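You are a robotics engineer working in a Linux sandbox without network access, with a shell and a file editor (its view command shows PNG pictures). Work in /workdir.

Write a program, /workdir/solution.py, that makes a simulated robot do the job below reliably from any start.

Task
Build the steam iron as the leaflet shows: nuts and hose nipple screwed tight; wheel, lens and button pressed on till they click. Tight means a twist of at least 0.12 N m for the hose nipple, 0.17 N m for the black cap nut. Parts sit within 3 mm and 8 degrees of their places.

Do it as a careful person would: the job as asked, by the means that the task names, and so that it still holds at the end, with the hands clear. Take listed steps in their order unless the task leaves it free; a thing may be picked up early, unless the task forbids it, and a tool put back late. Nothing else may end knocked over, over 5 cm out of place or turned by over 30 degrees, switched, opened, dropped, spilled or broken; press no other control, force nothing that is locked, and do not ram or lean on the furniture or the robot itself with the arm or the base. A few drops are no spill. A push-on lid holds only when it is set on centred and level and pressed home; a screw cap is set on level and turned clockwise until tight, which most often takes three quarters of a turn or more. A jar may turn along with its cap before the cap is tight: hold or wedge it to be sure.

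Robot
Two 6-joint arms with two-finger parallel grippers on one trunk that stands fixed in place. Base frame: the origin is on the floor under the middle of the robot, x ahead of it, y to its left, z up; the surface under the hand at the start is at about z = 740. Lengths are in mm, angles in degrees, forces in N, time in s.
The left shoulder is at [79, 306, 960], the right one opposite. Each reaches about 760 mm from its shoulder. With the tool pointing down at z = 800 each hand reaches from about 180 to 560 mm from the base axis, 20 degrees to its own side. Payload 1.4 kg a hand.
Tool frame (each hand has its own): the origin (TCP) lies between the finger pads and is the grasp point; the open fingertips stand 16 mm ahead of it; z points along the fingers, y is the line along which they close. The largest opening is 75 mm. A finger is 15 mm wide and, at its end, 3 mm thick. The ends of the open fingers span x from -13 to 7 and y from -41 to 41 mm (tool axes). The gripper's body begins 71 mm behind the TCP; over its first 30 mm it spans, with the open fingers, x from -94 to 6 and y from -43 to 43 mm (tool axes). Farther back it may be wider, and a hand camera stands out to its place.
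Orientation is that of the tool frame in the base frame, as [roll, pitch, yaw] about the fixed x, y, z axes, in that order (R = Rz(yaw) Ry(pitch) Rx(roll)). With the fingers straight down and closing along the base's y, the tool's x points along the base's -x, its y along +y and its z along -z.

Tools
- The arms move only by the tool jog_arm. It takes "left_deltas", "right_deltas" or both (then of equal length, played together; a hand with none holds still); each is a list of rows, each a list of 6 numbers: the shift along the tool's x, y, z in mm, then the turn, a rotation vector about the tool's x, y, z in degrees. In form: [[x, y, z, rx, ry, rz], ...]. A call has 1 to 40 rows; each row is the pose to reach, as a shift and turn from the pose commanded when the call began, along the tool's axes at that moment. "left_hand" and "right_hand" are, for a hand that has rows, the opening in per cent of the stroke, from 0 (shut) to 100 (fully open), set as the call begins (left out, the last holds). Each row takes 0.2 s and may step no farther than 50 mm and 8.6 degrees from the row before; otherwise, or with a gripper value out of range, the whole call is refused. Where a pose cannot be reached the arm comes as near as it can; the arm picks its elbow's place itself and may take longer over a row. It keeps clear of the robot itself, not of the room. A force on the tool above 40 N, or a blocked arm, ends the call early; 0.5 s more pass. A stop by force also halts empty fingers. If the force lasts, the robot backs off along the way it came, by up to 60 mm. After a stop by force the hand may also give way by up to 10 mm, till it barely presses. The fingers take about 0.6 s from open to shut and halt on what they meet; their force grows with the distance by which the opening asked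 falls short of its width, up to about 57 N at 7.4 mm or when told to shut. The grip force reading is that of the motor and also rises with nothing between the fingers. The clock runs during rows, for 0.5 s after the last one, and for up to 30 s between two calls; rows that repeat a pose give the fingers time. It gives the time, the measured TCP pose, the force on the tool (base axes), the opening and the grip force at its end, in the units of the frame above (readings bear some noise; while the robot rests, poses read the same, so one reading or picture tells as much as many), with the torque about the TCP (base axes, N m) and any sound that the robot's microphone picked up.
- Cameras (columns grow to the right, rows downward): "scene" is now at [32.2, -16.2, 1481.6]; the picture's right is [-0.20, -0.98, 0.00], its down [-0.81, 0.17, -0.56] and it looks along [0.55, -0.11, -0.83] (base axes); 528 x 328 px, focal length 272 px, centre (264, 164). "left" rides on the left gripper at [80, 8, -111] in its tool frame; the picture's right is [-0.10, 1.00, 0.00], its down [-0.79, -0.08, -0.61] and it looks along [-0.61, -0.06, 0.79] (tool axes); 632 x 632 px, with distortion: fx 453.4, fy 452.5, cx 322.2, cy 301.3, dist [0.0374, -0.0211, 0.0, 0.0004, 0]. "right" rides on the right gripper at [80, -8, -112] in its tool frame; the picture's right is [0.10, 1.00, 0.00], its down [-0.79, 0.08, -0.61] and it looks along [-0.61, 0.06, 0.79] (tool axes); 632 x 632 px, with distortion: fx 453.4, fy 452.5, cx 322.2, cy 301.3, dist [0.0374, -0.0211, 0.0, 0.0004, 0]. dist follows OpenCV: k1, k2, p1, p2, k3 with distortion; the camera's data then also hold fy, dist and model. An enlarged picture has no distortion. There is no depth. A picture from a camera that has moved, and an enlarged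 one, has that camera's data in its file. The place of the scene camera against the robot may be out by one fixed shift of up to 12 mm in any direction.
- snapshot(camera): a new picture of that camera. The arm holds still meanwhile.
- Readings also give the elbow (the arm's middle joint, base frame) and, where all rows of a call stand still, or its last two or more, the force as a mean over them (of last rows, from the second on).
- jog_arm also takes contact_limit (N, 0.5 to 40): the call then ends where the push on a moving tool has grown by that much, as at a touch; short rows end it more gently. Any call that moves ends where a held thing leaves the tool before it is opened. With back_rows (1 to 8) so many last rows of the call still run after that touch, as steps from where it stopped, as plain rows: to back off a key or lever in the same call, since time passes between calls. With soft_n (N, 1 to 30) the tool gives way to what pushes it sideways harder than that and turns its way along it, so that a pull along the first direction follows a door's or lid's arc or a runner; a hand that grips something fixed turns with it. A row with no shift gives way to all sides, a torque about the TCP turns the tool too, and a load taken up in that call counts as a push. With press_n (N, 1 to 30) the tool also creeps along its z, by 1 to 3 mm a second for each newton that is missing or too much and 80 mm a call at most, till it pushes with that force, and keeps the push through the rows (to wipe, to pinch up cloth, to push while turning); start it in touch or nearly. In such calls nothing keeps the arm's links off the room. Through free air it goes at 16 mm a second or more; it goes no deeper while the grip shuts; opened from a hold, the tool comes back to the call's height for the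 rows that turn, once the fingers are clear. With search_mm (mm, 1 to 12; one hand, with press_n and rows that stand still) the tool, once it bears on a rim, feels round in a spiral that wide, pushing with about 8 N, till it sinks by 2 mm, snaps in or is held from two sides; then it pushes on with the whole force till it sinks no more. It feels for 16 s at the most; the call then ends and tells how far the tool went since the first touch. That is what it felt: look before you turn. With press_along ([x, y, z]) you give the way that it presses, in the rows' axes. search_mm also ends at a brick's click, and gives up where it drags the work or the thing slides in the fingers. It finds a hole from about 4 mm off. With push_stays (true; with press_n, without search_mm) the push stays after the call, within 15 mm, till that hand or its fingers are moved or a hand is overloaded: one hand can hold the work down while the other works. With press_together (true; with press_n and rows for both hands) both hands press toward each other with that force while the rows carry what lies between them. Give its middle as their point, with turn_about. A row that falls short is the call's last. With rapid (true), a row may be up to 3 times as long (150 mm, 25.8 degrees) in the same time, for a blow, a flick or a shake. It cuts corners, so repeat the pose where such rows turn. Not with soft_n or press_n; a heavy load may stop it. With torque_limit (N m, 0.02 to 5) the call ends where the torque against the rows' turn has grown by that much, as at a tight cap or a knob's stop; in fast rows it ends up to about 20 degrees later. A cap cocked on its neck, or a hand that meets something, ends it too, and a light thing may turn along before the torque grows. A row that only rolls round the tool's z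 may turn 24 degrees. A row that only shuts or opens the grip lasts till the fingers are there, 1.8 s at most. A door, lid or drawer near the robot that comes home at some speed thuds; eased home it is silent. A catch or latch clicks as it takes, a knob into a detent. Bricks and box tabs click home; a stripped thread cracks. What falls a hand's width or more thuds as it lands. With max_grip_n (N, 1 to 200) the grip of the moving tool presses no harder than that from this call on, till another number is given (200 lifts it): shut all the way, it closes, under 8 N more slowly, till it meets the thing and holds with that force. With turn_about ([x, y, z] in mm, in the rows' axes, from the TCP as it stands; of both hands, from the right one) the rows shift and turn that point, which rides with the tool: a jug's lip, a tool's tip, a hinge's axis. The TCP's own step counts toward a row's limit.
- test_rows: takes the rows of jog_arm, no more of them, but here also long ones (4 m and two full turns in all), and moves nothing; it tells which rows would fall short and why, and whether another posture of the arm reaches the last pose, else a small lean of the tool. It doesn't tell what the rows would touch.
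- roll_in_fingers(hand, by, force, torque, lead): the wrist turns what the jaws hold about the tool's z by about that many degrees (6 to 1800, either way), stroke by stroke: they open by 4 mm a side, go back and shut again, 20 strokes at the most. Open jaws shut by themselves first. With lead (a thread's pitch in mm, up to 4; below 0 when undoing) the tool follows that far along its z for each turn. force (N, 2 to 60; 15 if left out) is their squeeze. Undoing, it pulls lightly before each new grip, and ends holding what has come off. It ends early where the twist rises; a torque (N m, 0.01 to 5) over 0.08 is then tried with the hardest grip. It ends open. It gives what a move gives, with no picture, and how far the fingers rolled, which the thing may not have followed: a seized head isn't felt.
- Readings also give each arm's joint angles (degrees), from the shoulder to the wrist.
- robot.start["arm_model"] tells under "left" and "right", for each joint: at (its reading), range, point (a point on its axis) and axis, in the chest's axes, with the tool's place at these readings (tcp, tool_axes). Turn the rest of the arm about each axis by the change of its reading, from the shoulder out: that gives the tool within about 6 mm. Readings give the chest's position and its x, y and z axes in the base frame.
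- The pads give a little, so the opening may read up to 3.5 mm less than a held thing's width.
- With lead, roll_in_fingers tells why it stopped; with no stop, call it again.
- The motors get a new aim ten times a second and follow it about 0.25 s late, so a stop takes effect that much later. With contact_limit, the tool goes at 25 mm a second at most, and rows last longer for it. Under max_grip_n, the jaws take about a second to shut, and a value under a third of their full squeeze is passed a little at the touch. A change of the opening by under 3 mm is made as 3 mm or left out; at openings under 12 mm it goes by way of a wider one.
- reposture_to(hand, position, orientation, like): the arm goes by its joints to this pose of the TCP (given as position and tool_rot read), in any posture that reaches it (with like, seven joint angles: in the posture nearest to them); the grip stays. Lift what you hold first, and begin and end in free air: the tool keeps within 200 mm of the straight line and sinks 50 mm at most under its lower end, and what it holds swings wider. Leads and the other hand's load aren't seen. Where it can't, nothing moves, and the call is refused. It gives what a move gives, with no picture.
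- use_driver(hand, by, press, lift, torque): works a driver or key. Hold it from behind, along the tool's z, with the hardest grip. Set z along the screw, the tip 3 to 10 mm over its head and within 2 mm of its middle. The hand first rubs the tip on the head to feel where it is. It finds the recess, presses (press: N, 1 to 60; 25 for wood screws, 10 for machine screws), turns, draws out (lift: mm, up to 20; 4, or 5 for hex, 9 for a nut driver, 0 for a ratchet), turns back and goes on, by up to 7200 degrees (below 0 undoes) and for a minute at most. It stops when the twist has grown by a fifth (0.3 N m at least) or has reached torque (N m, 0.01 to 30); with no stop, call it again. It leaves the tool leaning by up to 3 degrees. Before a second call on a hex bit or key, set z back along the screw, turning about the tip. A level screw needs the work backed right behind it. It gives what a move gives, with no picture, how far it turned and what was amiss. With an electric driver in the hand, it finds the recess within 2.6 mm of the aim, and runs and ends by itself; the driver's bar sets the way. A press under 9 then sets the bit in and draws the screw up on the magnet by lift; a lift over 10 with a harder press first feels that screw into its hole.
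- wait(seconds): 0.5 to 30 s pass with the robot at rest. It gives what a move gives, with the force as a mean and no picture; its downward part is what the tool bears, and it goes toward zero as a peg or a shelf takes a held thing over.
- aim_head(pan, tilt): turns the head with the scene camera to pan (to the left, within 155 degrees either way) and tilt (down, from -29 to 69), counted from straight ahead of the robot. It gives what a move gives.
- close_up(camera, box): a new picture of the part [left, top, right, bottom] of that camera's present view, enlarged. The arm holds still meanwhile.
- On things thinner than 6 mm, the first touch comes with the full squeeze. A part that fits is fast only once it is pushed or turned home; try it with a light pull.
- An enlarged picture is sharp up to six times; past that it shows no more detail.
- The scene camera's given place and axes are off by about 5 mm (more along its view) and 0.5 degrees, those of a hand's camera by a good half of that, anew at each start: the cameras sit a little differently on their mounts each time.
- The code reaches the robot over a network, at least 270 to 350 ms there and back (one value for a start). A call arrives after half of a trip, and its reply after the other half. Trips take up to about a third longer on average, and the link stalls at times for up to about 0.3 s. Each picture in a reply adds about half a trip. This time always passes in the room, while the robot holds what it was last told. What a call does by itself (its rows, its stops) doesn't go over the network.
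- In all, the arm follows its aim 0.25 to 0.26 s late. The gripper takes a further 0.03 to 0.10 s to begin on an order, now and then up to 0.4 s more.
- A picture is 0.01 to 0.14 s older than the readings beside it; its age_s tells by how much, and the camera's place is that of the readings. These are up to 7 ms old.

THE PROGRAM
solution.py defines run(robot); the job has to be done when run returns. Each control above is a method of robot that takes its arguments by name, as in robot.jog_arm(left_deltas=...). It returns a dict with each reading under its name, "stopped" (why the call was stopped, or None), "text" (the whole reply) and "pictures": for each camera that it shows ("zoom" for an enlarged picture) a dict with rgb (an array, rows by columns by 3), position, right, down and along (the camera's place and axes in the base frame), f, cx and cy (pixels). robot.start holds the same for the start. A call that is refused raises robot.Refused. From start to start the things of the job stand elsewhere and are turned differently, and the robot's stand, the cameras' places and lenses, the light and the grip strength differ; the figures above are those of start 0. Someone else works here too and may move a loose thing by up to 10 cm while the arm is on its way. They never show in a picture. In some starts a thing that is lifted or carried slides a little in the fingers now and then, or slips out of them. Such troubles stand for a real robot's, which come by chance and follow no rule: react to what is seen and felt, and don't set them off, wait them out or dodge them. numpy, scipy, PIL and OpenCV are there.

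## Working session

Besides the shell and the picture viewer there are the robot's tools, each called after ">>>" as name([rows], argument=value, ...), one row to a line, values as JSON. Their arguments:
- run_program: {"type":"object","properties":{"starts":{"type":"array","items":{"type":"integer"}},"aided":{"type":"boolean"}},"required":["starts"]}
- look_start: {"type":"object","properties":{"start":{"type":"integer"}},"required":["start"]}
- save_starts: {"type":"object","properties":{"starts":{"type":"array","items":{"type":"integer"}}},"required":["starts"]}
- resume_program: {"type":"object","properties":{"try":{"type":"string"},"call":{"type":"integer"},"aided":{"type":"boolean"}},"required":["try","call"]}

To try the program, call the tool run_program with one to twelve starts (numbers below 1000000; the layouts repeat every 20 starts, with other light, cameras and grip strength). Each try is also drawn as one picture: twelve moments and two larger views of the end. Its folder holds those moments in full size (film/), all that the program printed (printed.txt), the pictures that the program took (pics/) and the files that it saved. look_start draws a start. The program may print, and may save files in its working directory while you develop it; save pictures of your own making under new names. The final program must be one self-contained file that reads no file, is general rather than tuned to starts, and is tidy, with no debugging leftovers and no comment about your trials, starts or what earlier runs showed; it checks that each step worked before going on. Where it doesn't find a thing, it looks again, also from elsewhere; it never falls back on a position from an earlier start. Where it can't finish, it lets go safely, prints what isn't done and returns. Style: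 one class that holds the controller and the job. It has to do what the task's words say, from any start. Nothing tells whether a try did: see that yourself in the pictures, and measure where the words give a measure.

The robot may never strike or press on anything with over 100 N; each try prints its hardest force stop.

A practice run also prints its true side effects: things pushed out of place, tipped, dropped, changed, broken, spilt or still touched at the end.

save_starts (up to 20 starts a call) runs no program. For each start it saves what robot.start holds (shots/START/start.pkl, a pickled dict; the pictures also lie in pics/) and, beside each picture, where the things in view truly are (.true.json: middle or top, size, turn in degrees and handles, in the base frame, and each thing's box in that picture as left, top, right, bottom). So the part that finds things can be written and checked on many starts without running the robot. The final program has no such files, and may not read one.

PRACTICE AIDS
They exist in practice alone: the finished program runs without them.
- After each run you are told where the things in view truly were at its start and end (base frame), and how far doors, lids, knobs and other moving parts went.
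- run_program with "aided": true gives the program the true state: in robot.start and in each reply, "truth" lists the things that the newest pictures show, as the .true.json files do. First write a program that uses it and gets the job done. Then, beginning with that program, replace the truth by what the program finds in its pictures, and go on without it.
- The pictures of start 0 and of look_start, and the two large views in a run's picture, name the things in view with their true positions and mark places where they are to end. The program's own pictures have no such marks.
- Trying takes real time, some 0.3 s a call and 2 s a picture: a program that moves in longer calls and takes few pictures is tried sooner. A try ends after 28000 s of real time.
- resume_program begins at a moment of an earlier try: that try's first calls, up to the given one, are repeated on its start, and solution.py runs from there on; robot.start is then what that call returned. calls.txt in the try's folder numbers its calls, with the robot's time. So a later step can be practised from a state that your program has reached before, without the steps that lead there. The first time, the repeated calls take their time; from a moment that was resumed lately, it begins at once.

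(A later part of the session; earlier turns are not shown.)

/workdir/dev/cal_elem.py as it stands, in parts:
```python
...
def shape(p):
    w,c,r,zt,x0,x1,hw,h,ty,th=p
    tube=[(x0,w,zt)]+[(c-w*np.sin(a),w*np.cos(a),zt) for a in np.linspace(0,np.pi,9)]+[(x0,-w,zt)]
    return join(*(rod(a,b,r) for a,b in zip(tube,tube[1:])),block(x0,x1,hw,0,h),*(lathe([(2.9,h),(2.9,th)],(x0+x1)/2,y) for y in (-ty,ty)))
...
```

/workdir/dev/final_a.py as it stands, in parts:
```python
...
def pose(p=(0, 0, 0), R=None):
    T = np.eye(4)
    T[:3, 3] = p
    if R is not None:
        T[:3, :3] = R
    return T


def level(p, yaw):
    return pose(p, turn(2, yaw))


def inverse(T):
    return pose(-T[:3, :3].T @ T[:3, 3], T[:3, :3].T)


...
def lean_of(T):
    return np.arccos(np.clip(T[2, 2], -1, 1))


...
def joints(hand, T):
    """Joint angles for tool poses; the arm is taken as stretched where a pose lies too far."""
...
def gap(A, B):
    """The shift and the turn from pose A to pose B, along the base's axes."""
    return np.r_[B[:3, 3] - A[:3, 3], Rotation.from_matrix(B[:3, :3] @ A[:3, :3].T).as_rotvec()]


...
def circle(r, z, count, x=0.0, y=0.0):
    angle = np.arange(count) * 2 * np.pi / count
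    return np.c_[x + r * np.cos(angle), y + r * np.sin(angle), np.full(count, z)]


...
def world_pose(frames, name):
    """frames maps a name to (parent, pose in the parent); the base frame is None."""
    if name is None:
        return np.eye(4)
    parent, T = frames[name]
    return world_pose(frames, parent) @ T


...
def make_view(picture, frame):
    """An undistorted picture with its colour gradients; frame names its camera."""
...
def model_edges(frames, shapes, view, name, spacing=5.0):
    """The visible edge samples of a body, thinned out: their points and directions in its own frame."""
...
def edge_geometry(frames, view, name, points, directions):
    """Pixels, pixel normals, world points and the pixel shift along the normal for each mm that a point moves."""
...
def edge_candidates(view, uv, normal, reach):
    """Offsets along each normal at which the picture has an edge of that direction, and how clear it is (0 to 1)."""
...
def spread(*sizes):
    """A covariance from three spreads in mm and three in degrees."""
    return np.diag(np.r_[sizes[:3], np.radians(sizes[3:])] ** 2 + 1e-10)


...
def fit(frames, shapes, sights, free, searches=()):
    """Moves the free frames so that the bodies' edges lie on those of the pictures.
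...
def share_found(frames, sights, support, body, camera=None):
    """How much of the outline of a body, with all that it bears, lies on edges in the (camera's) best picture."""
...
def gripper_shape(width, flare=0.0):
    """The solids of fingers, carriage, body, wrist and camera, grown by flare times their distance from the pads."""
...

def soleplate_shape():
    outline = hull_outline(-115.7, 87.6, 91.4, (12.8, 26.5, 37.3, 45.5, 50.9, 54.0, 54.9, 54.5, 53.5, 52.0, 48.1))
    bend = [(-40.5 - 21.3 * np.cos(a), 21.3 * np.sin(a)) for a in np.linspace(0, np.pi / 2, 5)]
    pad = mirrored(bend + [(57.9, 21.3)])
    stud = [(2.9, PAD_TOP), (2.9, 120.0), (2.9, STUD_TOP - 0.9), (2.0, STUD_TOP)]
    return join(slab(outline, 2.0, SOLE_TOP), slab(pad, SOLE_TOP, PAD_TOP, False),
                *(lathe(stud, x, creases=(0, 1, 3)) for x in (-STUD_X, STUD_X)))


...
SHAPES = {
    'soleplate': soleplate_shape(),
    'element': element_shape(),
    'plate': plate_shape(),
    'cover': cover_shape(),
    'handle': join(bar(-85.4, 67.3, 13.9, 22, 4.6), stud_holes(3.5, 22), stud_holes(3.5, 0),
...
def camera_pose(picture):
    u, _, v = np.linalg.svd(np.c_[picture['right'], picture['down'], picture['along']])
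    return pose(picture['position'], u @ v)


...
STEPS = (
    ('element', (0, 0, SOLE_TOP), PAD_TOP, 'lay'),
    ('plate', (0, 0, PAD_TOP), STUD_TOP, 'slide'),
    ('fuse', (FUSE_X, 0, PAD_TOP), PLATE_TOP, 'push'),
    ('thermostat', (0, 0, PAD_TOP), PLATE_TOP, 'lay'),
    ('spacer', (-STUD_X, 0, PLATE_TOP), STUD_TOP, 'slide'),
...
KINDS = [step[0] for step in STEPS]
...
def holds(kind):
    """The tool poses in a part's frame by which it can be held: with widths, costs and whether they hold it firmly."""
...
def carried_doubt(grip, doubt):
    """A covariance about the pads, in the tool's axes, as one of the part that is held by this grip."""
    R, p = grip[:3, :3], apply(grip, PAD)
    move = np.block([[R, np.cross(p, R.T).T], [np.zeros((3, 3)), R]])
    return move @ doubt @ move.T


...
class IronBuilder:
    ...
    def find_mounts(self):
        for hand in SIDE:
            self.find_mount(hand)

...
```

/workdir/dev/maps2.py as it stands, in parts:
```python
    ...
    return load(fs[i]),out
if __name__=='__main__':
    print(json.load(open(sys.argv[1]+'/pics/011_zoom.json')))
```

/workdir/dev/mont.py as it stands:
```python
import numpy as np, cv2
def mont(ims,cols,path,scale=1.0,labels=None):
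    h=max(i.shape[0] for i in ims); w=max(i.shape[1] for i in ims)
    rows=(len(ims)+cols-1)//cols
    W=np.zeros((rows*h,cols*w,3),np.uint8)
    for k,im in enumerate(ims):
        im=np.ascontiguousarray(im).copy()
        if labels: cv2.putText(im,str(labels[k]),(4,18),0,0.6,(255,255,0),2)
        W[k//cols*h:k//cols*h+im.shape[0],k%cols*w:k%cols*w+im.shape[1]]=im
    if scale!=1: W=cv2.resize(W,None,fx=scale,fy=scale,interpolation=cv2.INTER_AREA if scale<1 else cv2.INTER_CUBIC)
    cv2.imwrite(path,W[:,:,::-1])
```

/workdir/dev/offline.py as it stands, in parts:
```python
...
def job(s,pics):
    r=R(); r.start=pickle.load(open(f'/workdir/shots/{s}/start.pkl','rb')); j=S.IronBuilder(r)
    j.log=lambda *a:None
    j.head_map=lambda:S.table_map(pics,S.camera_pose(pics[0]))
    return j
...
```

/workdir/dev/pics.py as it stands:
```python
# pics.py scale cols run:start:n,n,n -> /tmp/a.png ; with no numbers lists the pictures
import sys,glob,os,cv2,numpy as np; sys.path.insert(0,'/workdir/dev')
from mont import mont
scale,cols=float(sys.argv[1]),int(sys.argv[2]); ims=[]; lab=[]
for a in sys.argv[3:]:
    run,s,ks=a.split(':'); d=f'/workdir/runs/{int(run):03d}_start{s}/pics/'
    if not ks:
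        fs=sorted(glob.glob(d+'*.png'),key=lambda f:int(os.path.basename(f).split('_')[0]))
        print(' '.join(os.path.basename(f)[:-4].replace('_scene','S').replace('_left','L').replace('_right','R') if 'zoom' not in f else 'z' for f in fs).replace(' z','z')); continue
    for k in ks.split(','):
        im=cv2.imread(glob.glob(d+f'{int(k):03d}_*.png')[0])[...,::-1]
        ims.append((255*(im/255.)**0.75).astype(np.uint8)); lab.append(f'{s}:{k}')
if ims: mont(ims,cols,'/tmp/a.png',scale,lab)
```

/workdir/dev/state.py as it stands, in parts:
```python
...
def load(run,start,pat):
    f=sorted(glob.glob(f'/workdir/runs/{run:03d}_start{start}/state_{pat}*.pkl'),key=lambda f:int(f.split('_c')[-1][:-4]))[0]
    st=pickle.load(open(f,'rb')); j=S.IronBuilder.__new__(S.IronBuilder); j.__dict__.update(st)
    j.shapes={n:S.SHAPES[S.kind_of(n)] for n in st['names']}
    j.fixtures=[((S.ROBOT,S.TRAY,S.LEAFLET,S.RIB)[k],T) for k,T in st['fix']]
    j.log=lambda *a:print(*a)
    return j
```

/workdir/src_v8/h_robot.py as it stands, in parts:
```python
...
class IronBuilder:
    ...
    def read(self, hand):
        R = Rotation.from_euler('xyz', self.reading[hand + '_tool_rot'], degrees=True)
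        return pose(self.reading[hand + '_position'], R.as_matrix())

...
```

View /tmp/a.png

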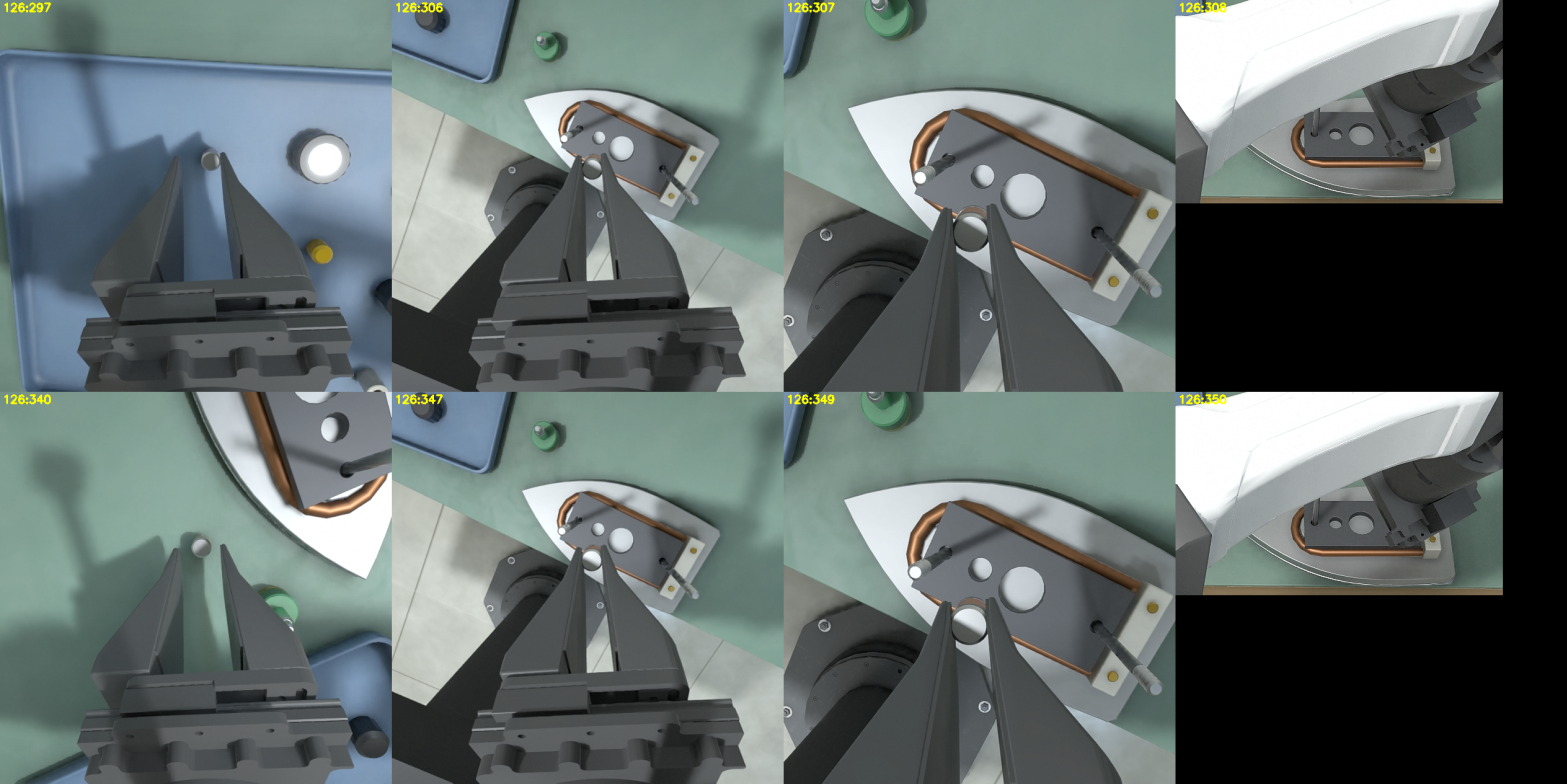

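```bash
cd /workdir; python3 dev/pics.py 1 1 24:131:; python3 dev/pics.py 1 1 24:132: | tr ' ' '\n' | tr '\n' ' ' | cut -c700-
```

```text
000S 000L 000R 010Szzzzzz 019L 021L 051Szzzzzz 060L 062L 080L 083L 086L 093L 100L 102L 111Lzz 117Lzz 137Lzz 142L 147L 150L 151Lzz 155L 164L 170L 173R 176R 194Szzzzzz 202Rzz 205Rzz 210R 228Szzzzzz 236R 238R 257Szzzzzz 265Rzz 268Rzz 273R 285Szzzzzz 293R 295R 308Szzzzzz 316R 318R
R 652Rzz 658Rzz 663Rzz 669Rzz 674Rzz 681Rzz 685R 690R 691Rzz 697Rzz 703Rzz 708Rzz 715Rzz 719R 724R 728Rzz 737Rzz 745Rzz 753Rzz 756Rzz 761Rzz 767Rzz 772Rzz 780Rzz 785Rzz 790Rzz 795Lzz 803Rzzz 812Rzzz 818Rzzz 824Rzzz 830Rzzz 837Rzzz 844Rzzz 850Rzz 858R 859Rzz 865Rzz 870Rzz 877Rzz 881Rzz 890R 891Rzz 896Szzzzzzzz 906R 912R 915Szzzzzzzz 925Rzz 937R 938Rzz 943Szzzzzzzz 953R 958R 961Szzzzzzzz 971Lzz 974Lzz 978Lzz 982Lzz 997Szzzzzzzz 1007Rzz 1011Rzz 1018R 1019Rzz 1024Szzzzzzzz 1034R 1040R 1043Szzzzzzzz 1053Lzz 1056Lzz 1061Rzz 1065Rzz 1072R 1073Rzz 1078Szzzzzzzz 1088R 1094R 1095Rzz 1100Szzzzzzzz 1110Rzz 1114Rzz 1127R 1128Rzz 1133Szzzzzzzz 1143R 1149R 1152Szzzzzzzz 1162Rzz 1166Rzz 1173R 1174Rzz 1178R 1183R 
```

View /workdir/runs/024_start131/film.png

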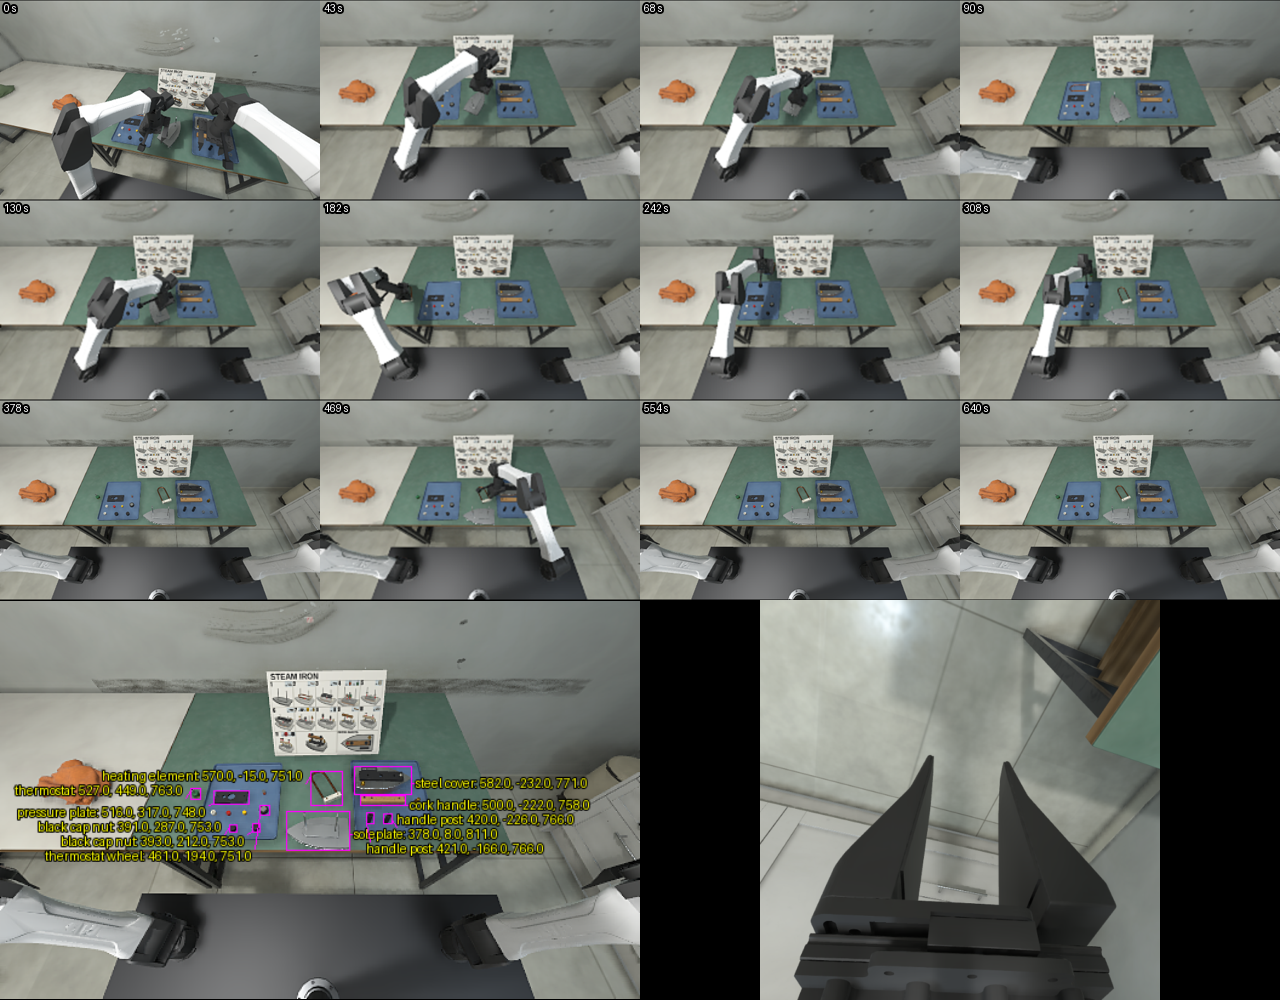

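```bash
cd /workdir; ls runs/024_start131/film; python3 - <<'EOF'
import cv2,glob,sys,numpy as np,json
sys.path.insert(0,'/workdir/dev')
from mont import mont
d='/workdir/runs/024_start131/'
ims=[cv2.imread(glob.glob(d+f'pics/{k}_*.png')[0])[...,::-1] for k in (173,176,210,238)]
fs=sorted(glob.glob(d+'film/*'))
im=cv2.imread(fs[9])[...,::-1]; print(im.shape)
h,w=im.shape[:2]; ims.append(cv2.resize(im[int(.15*h):int(.75*h),int(.35*w):int(.725*w)],(632,632),interpolation=cv2.INTER_CUBIC))
mont(ims,5,'/tmp/a.png',0.6,[173,176,210,238,'film'])
for k in (173,176,210,238,295,318): print(open(glob.glob(d+f'pics/{k}_*.json')[0]).read()[:150])
EOF
sed -n 160,185p runs/024_start131/calls.txt | tr '\n' ';'
```

```text
00_0s.png
01_43s.png
02_68s.png
03_90s.png
04_130s.png
05_182s.png
06_242s.png
07_308s.png
08_378s.png
09_469s.png
10_554s.png
11_640s.png
(400, 640, 3)
{"position": [452.5, 7.2, 965.2], "right": [0.9097, 0.4153, 0.0108], "down": [0.3258, -0.7295, 0.6014], "along": [0.2577, -0.5436, -0.7988], "f": 453.
{"position": [468.2, 2.3, 904.3], "right": [0.8857, 0.4643, -0.007], "down": [0.3679, -0.6923, 0.6208], "along": [0.2833, -0.5524, -0.784], "f": 453.4
{"position": [463.0, 4.2, 895.8], "right": [0.8724, 0.4864, -0.0485], "down": [0.4081, -0.6703, 0.6197], "along": [0.2689, -0.5605, -0.7833], "f": 453
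{"position": [472.0, 2.2, 906.2], "right": [0.8626, 0.5059, 0.0049], "down": [0.3926, -0.6753, 0.6244], "along": [0.3192, -0.5367, -0.7811], "f": 453.
{"position": [473.3, 1.3, 901.1], "right": [0.8508, 0.5255, -0.0076], "down": [0.4143, -0.6616, 0.625], "along": [0.3234, -0.5349, -0.7805], "f": 453.
{"position": [473.0, 5.4, 899.1], "right": [0.8414, 0.5398, -0.0223], "down": [0.436, -0.6542, 0.6181], "along": [0.319, -0.5299, -0.7858], "f": 453.4
160 368.6 s jog_arm;161 369.6 s jog_arm;162 376.2 s jog_arm;163 377.6 s aim_head;164 377.9 s snapshot;165 378.4 s close_up;166 378.9 s close_up;167 379.4 s close_up;168 379.8 s close_up;169 380.3 s close_up;170 380.8 s close_up;171 391.1 s jog_arm;172 391.4 s snapshot;173 391.9 s close_up;174 392.4 s close_up;175 399.8 s snapshot;176 400.3 s close_up;177 400.8 s close_up;178 409.2 s jog_arm;179 409.6 s snapshot;180 412.1 s jog_arm;181 414.1 s jog_arm;182 416.1 s jog_arm;183 418.2 s jog_arm;184 420.2 s jog_arm;185 421.9 s jog_arm;
```

View /tmp/a.png

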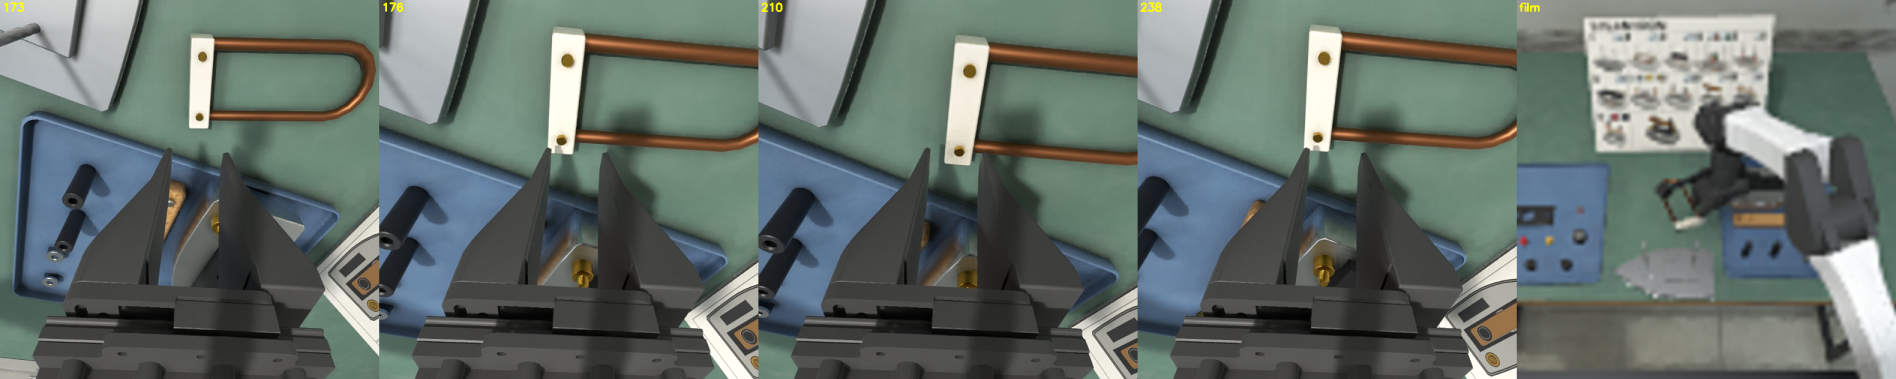

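```bash
cd /workdir; python3 dev/pics.py 0.55 5 24:132:870,877,881,882,890,892,893,937,939,1018,1020,1072,1074,1173,1175
```

```text
(no output)
```

View /tmp/a.png

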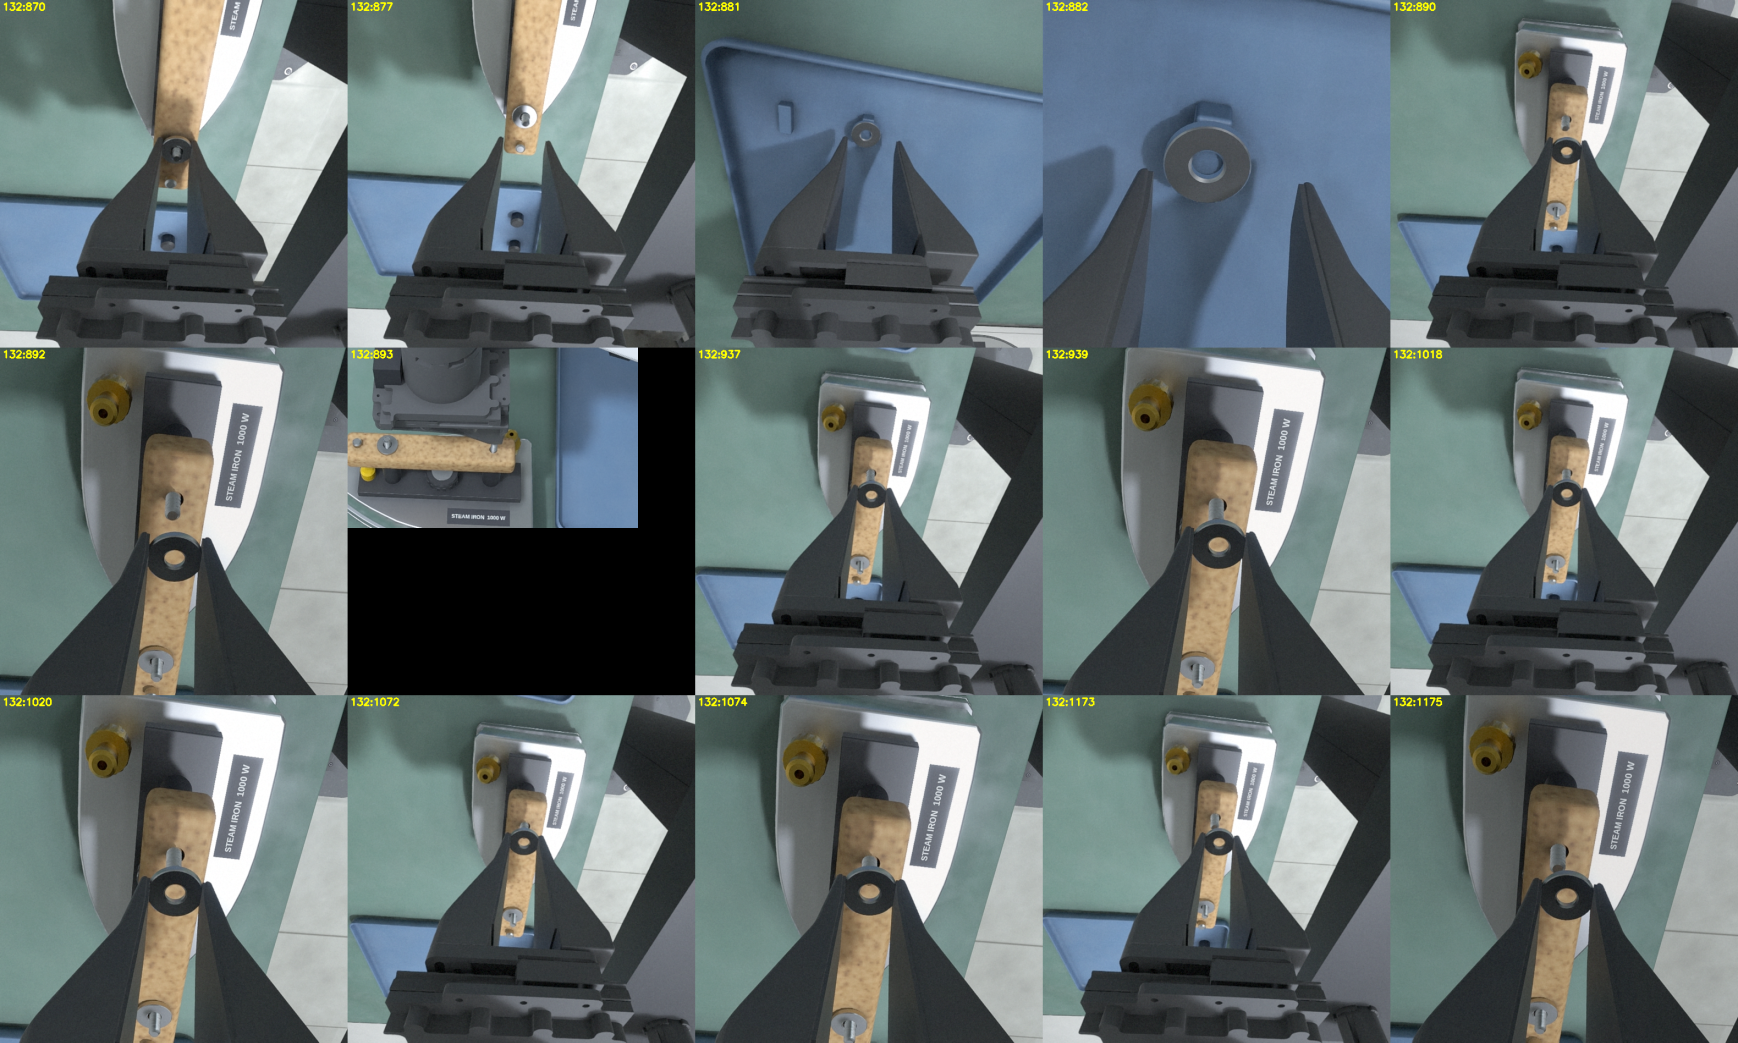

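>>> save_starts(starts=[126,132])

```text
shots/126: start.pkl, pics/000_scene.true.json, pics/000_right.true.json, pics/000_left.true.json
shots/132: start.pkl, pics/000_scene.true.json, pics/000_right.true.json, pics/000_left.true.json
```

```bash
cd /workdir; cat dev/state.py; ls dev; grep -h "  look" runs/023_start12*/log.txt | awk '{print}' | grep -E "\[0\.[0-4][0-9]* |\[0\.[0-9]+ +0\.[0-4][0-9]* *\]|\[0\.[0-4][0-9]* *\]|\[0\. " | cut -c1-230 | head -50
```

```text
import sys,pickle,glob; sys.path.insert(0,'/workdir')
import solution as S, numpy as np
def load(run,start,pat):
    f=sorted(glob.glob(f'/workdir/runs/{run:03d}_start{start}/state_{pat}*.pkl'),key=lambda f:int(f.split('_c')[-1][:-4]))[0]
    st=pickle.load(open(f,'rb')); j=S.IronBuilder.__new__(S.IronBuilder); j.__dict__.update(st)
    j.shapes={n:S.SHAPES[S.kind_of(n)] for n in st['names']}
    j.fixtures=[((S.ROBOT,S.TRAY,S.LEAFLET,S.RIB)[k],T) for k,T in st['fix']]
    j.log=lambda *a:print(*a)
    return j
D.pkl
D2.pkl
cal_elem.py
cal_finger.py
cal_parts.py
cal_sole.py
calib.py
common.py
dims.py
exam.py
exam2.py
exam3.py
final_a.py
finger.py
kin.py
lib.py
m.sh
maps.pkl
maps2.py
mk_maps.py
mock.py
mont.py
offline.py
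pics.py
play.py
play2.py
play3.py
play4.py
rect.py
replay.py
sag.py
show.py
state.py
stats.py
t_survey.py
t_survey2.py
wrap.py
1079.6 c595   look 93 2.4s [0.79 0.82] right hand moved [0.06 0.33 0.01 0.1  0.11 0.02] cove0:0.77/588 whee0:0.64/36 cove1:0.82/666 whee1:0.73/59 sole2:0.83/47 elem2:0.74/45 plat2:0.68/35 ther2:0.63/28 cove2:0.74/366 hand2:0.71/63
 968.5 c465   look 89 0.8s [0.7  0.59] left hand moved [0.06 0.26 0.14 0.18 0.02 0.01] sole0:0.68/204 hand0:0.83/102 post0:0.80/36 cove0:0.77/478 whee0:0.60/177 nipp0:0.59/143
 968.5 c465   look 90 1.1s [0.7  0.59] left hand moved [0.05 0.11 0.14 0.2  0.02 0.01] sole0:0.67/207 hand0:0.83/102 post0:0.80/36 cove0:0.77/478 whee0:0.61/177 nipp0:0.59/143
 483.0 c251   look 44 1.8s [0.82 0.78] left hand moved [0.03 0.39 0.53 0.03 0.07 0.02] sole0:0.87/123 hand0:0.74/130 post0:0.74/41 post0:0.81/42 spac0:0.66/36 wash0:0.65/31 elem0:0.81/154 plat0:0.79/139 fuse0:0.80/42 ther0:0.80/68
 372.6 c173   look 26 0.9s [0.77 0.73] left hand moved [0.03 0.19 0.48 0.07 0.11 0.1 ] sole0:0.75/216 whee0:0.78/79 fuse0:0.62/42 elem0:0.83/74 plat0:0.69/133 sole1:0.77/376 elem1:0.85/130 plat1:0.73/235 sole2:0.78/247 elem2:0.79/
 428.2 c204   look 32 1.8s [0.72 0.67] left hand moved [0.09 0.59 0.36 0.06 0.07 0.17] sole0:0.75/474 fuse0:0.62/54 elem0:0.73/211 plat0:0.66/245 sole1:0.63/235 fuse1:0.67/145 elem1:0.71/139 plat1:0.74/386 sole2:0.76/176 elem2:0.8
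 974.0 c471   look 92 1.0s [0.67 0.58] left hand moved [0.15 0.28 0.07 0.05 0.03 0.01] sole0:0.70/204 hand0:0.83/65 post0:0.81/55 cove0:0.73/470 whee0:0.57/179 nipp0:0.58/148
 974.0 c471   look 93 1.0s [0.68 0.61] left hand moved [0.08 0.26 0.09 0.06 0.07 0.03] sole0:0.69/203 hand0:0.83/65 post0:0.81/55 cove0:0.73/469 whee0:0.57/179 nipp0:0.61/147
1930.2 c897   look 172 0.7s [0.72 0.62] left hand moved [0.08 0.03 0.08 0.   0.07 0.  ] sole0:0.82/111 cove0:0.77/353 whee0:0.53/37 nipp0:0.66/115 post0:0.58/19 hand0:0.67/70 nut 0:0.62/109
2159.5 c996   look 168 0.9s [0.74 0.83] right hand moved [0.15 0.24 0.29 0.13 0.1  0.03] sole0:0.67/70 cove0:0.65/170 whee0:0.75/55 lens0:0.75/40 post0:0.78/58 sole1:0.74/118 cove1:0.74/154 lens1:0.74/115 post1:0.83/87 sole2:0.66/
2742.1 c1260   look 211 0.7s [0.72 0.69] left hand moved [0.02 0.01 0.1  0.04 0.02 0.  ] sole0:0.85/26 cove0:0.81/206 whee0:0.64/80 lens0:0.65/17 post0:0.28/10 hand0:0.69/220 wash0:0.86/12 nut 0:0.69/111
2800.0 c1290   look 219 2.8s [0.85 0.63] left hand moved [0.06 0.15 0.05 0.01 0.03 0.05] sole0:0.84/89 cove0:0.82/317 nipp0:0.62/120 nut 0:0.63/105 hand0:0.86/77 nut 0:0.75/28 cove1:0.84/345 nut 1:0.63/241 hand1:0.87/166 wash1:0.8
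3070.1 c1395   look 229 0.9s [0.76 0.68] left hand moved [0.01 0.01 0.18 0.06 0.01 0.01] sole0:0.86/107 cove0:0.83/305 whee0:0.17/9 nipp0:0.63/119 hand0:0.76/74 nut 0:0.68/108
```

```bash
cd /workdir; cat > dev/refit.py <<'EOF'
import sys,pickle,glob,json,cv2; sys.path.insert(0,'/workdir/dev')
import final_a as S, numpy as np
from mont import mont
np.set_printoptions(precision=2,suppress=True,linewidth=200)
def pic(run,s,k):
    f=glob.glob(f'/workdir/runs/{run:03d}_start{s}/pics/{k:03d}_*.png')[0]
    return dict(json.load(open(f[:-4]+'.json')),rgb=cv2.imread(f)[...,::-1].copy())
class R: pass
def job(s):
    r=R(); r.start=pickle.load(open(f'/workdir/shots/{s}/start.pkl','rb')); j=S.IronBuilder(r); j.find_mounts(); return j
def overlay(frames,shapes,view,names):
    im=np.ascontiguousarray((255*(view['image'].clip(0,255)/255)**0.7).astype('u1'))
    for name in names:
        e=S.model_edges(frames,shapes,view,name)
        if len(e[0]):
            uv,n,_,_=S.edge_geometry(frames,view,name,*e); o,c=S.edge_candidates(view,uv,n,3)
            for (u,w),ok in zip(uv,((np.abs(o)<1.5)*c).max(1)>0.05): cv2.circle(im,(int(u*16),int(w*16)),16,(0,255,0) if ok else (255,0,255),-1,cv2.LINE_AA,4)
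    return im
if __name__=='__main__':
  ims=[]
  for s,hand,ks,mid,yaw,done,w in ((126,'left',(306,347),(425,-61),-90,2,11.3),(132,'right',(890,937),(318,13),-91,14,18.0)):
    j=job(s); st=j.robot.start
    nominal=S.inverse(j.read(hand))@S.camera_pose(st['pictures'][hand])
    iron=S.level((*mid,740),np.radians(yaw))@S.pose((12.15,0,0))
    for k in ks:
        p=pic(24,s,k); T=S.camera_pose(p)@S.inverse(nominal)
        print(s,k,'read',T[:3,3],'tilt',np.degrees(np.pi-S.lean_of(T)),'q',np.degrees(S.joints(hand,T)))
        frames={**j.frames,hand:(None,T),'soleplate':(None,iron)}; shapes={'soleplate':S.SHAPES['soleplate'],hand:S.gripper_shape(round(w))}
        for i in range(done):
            n=f'{S.KINDS[i]} {i}'; frames[n]=('soleplate',S.pose(S.STEPS[i][1])); shapes[n]=S.SHAPES[S.KINDS[i]]
        view=S.make_view(p,hand+' camera'); names=[n for n in shapes if n!=hand]
        sights=[(view,n) for n in names]
        fr,sup,_=S.fit(frames,shapes,sights,{hand:S.spread(10,10,6,2,2,2)},[(view,names),(view,names)])
        g=S.gap(T,fr[hand][1]); print('  moved',g[:3],np.degrees(g[3:]),'share',S.share_found(fr,sights,sup,'soleplate'))
        kind=S.KINDS[done]; n=f'{kind} {done}'; shapes[n]=S.SHAPES[kind]; best=[]
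        for h,grip in enumerate(S.holds(kind)[0]):
            f2={**fr,n:(hand,S.inverse(grip))}
            if abs(np.degrees(S.lean_of(S.world_pose(f2,n))))>8: continue
            f3,sup,_=S.fit(f2,shapes,[(view,n)],{n:S.carried_doubt(grip,S.spread(1.5,0.3,1.5,0.8,3,0.8))},[(view,[n])])
            best.append((sup[0],h,f3)); print('  hold',h,sup)
        ims.append(overlay(max(best,key=lambda b:b[0])[2],shapes,view,names+[n]))
  mont(ims,4,'/tmp/a.png',0.75)
EOF
python3 dev/refit.py
```

```text
126 306 read [415.49 -62.9  930.22] tilt 24.411950279025337 q [-57.89  54.25  44.25  79.39 -24.33  94.35]
  moved [ 2.68 11.68 -8.22] [0.3  1.52 2.2 ] share 0.7885857400700759
  hold 3 [(0.0, 0)]
126 347 read [415.88 -63.55 926.08] tilt 24.079711181053362 q [-57.8   54.68  44.26  79.06 -24.    94.27]
  moved [ 3.01 11.53 -8.32] [0.35 1.55 2.21] share 0.77498930087203
  hold 3 [(0.0, 0)]
132 890 read [309.14 -27.29 921.23] tilt 5.649422517632714 q [ 52.12  24.67  87.48  62.29   0.99 -36.98]
  moved [  7.16 -19.5   -2.34] [-3.57  3.51  0.31] share 0.7176847942679268
  hold 0 [(0.0, 0)]
132 937 read [310.72 -28.9  918.26] tilt 4.81983620531579 q [ 51.81  25.41  87.13  62.72   0.88 -38.03]
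  moved [  6.66 -20.38  -3.27] [-3.67  3.79  0.29] share 0.7005306180517308
  hold 0 [(0.0, 0)]
```

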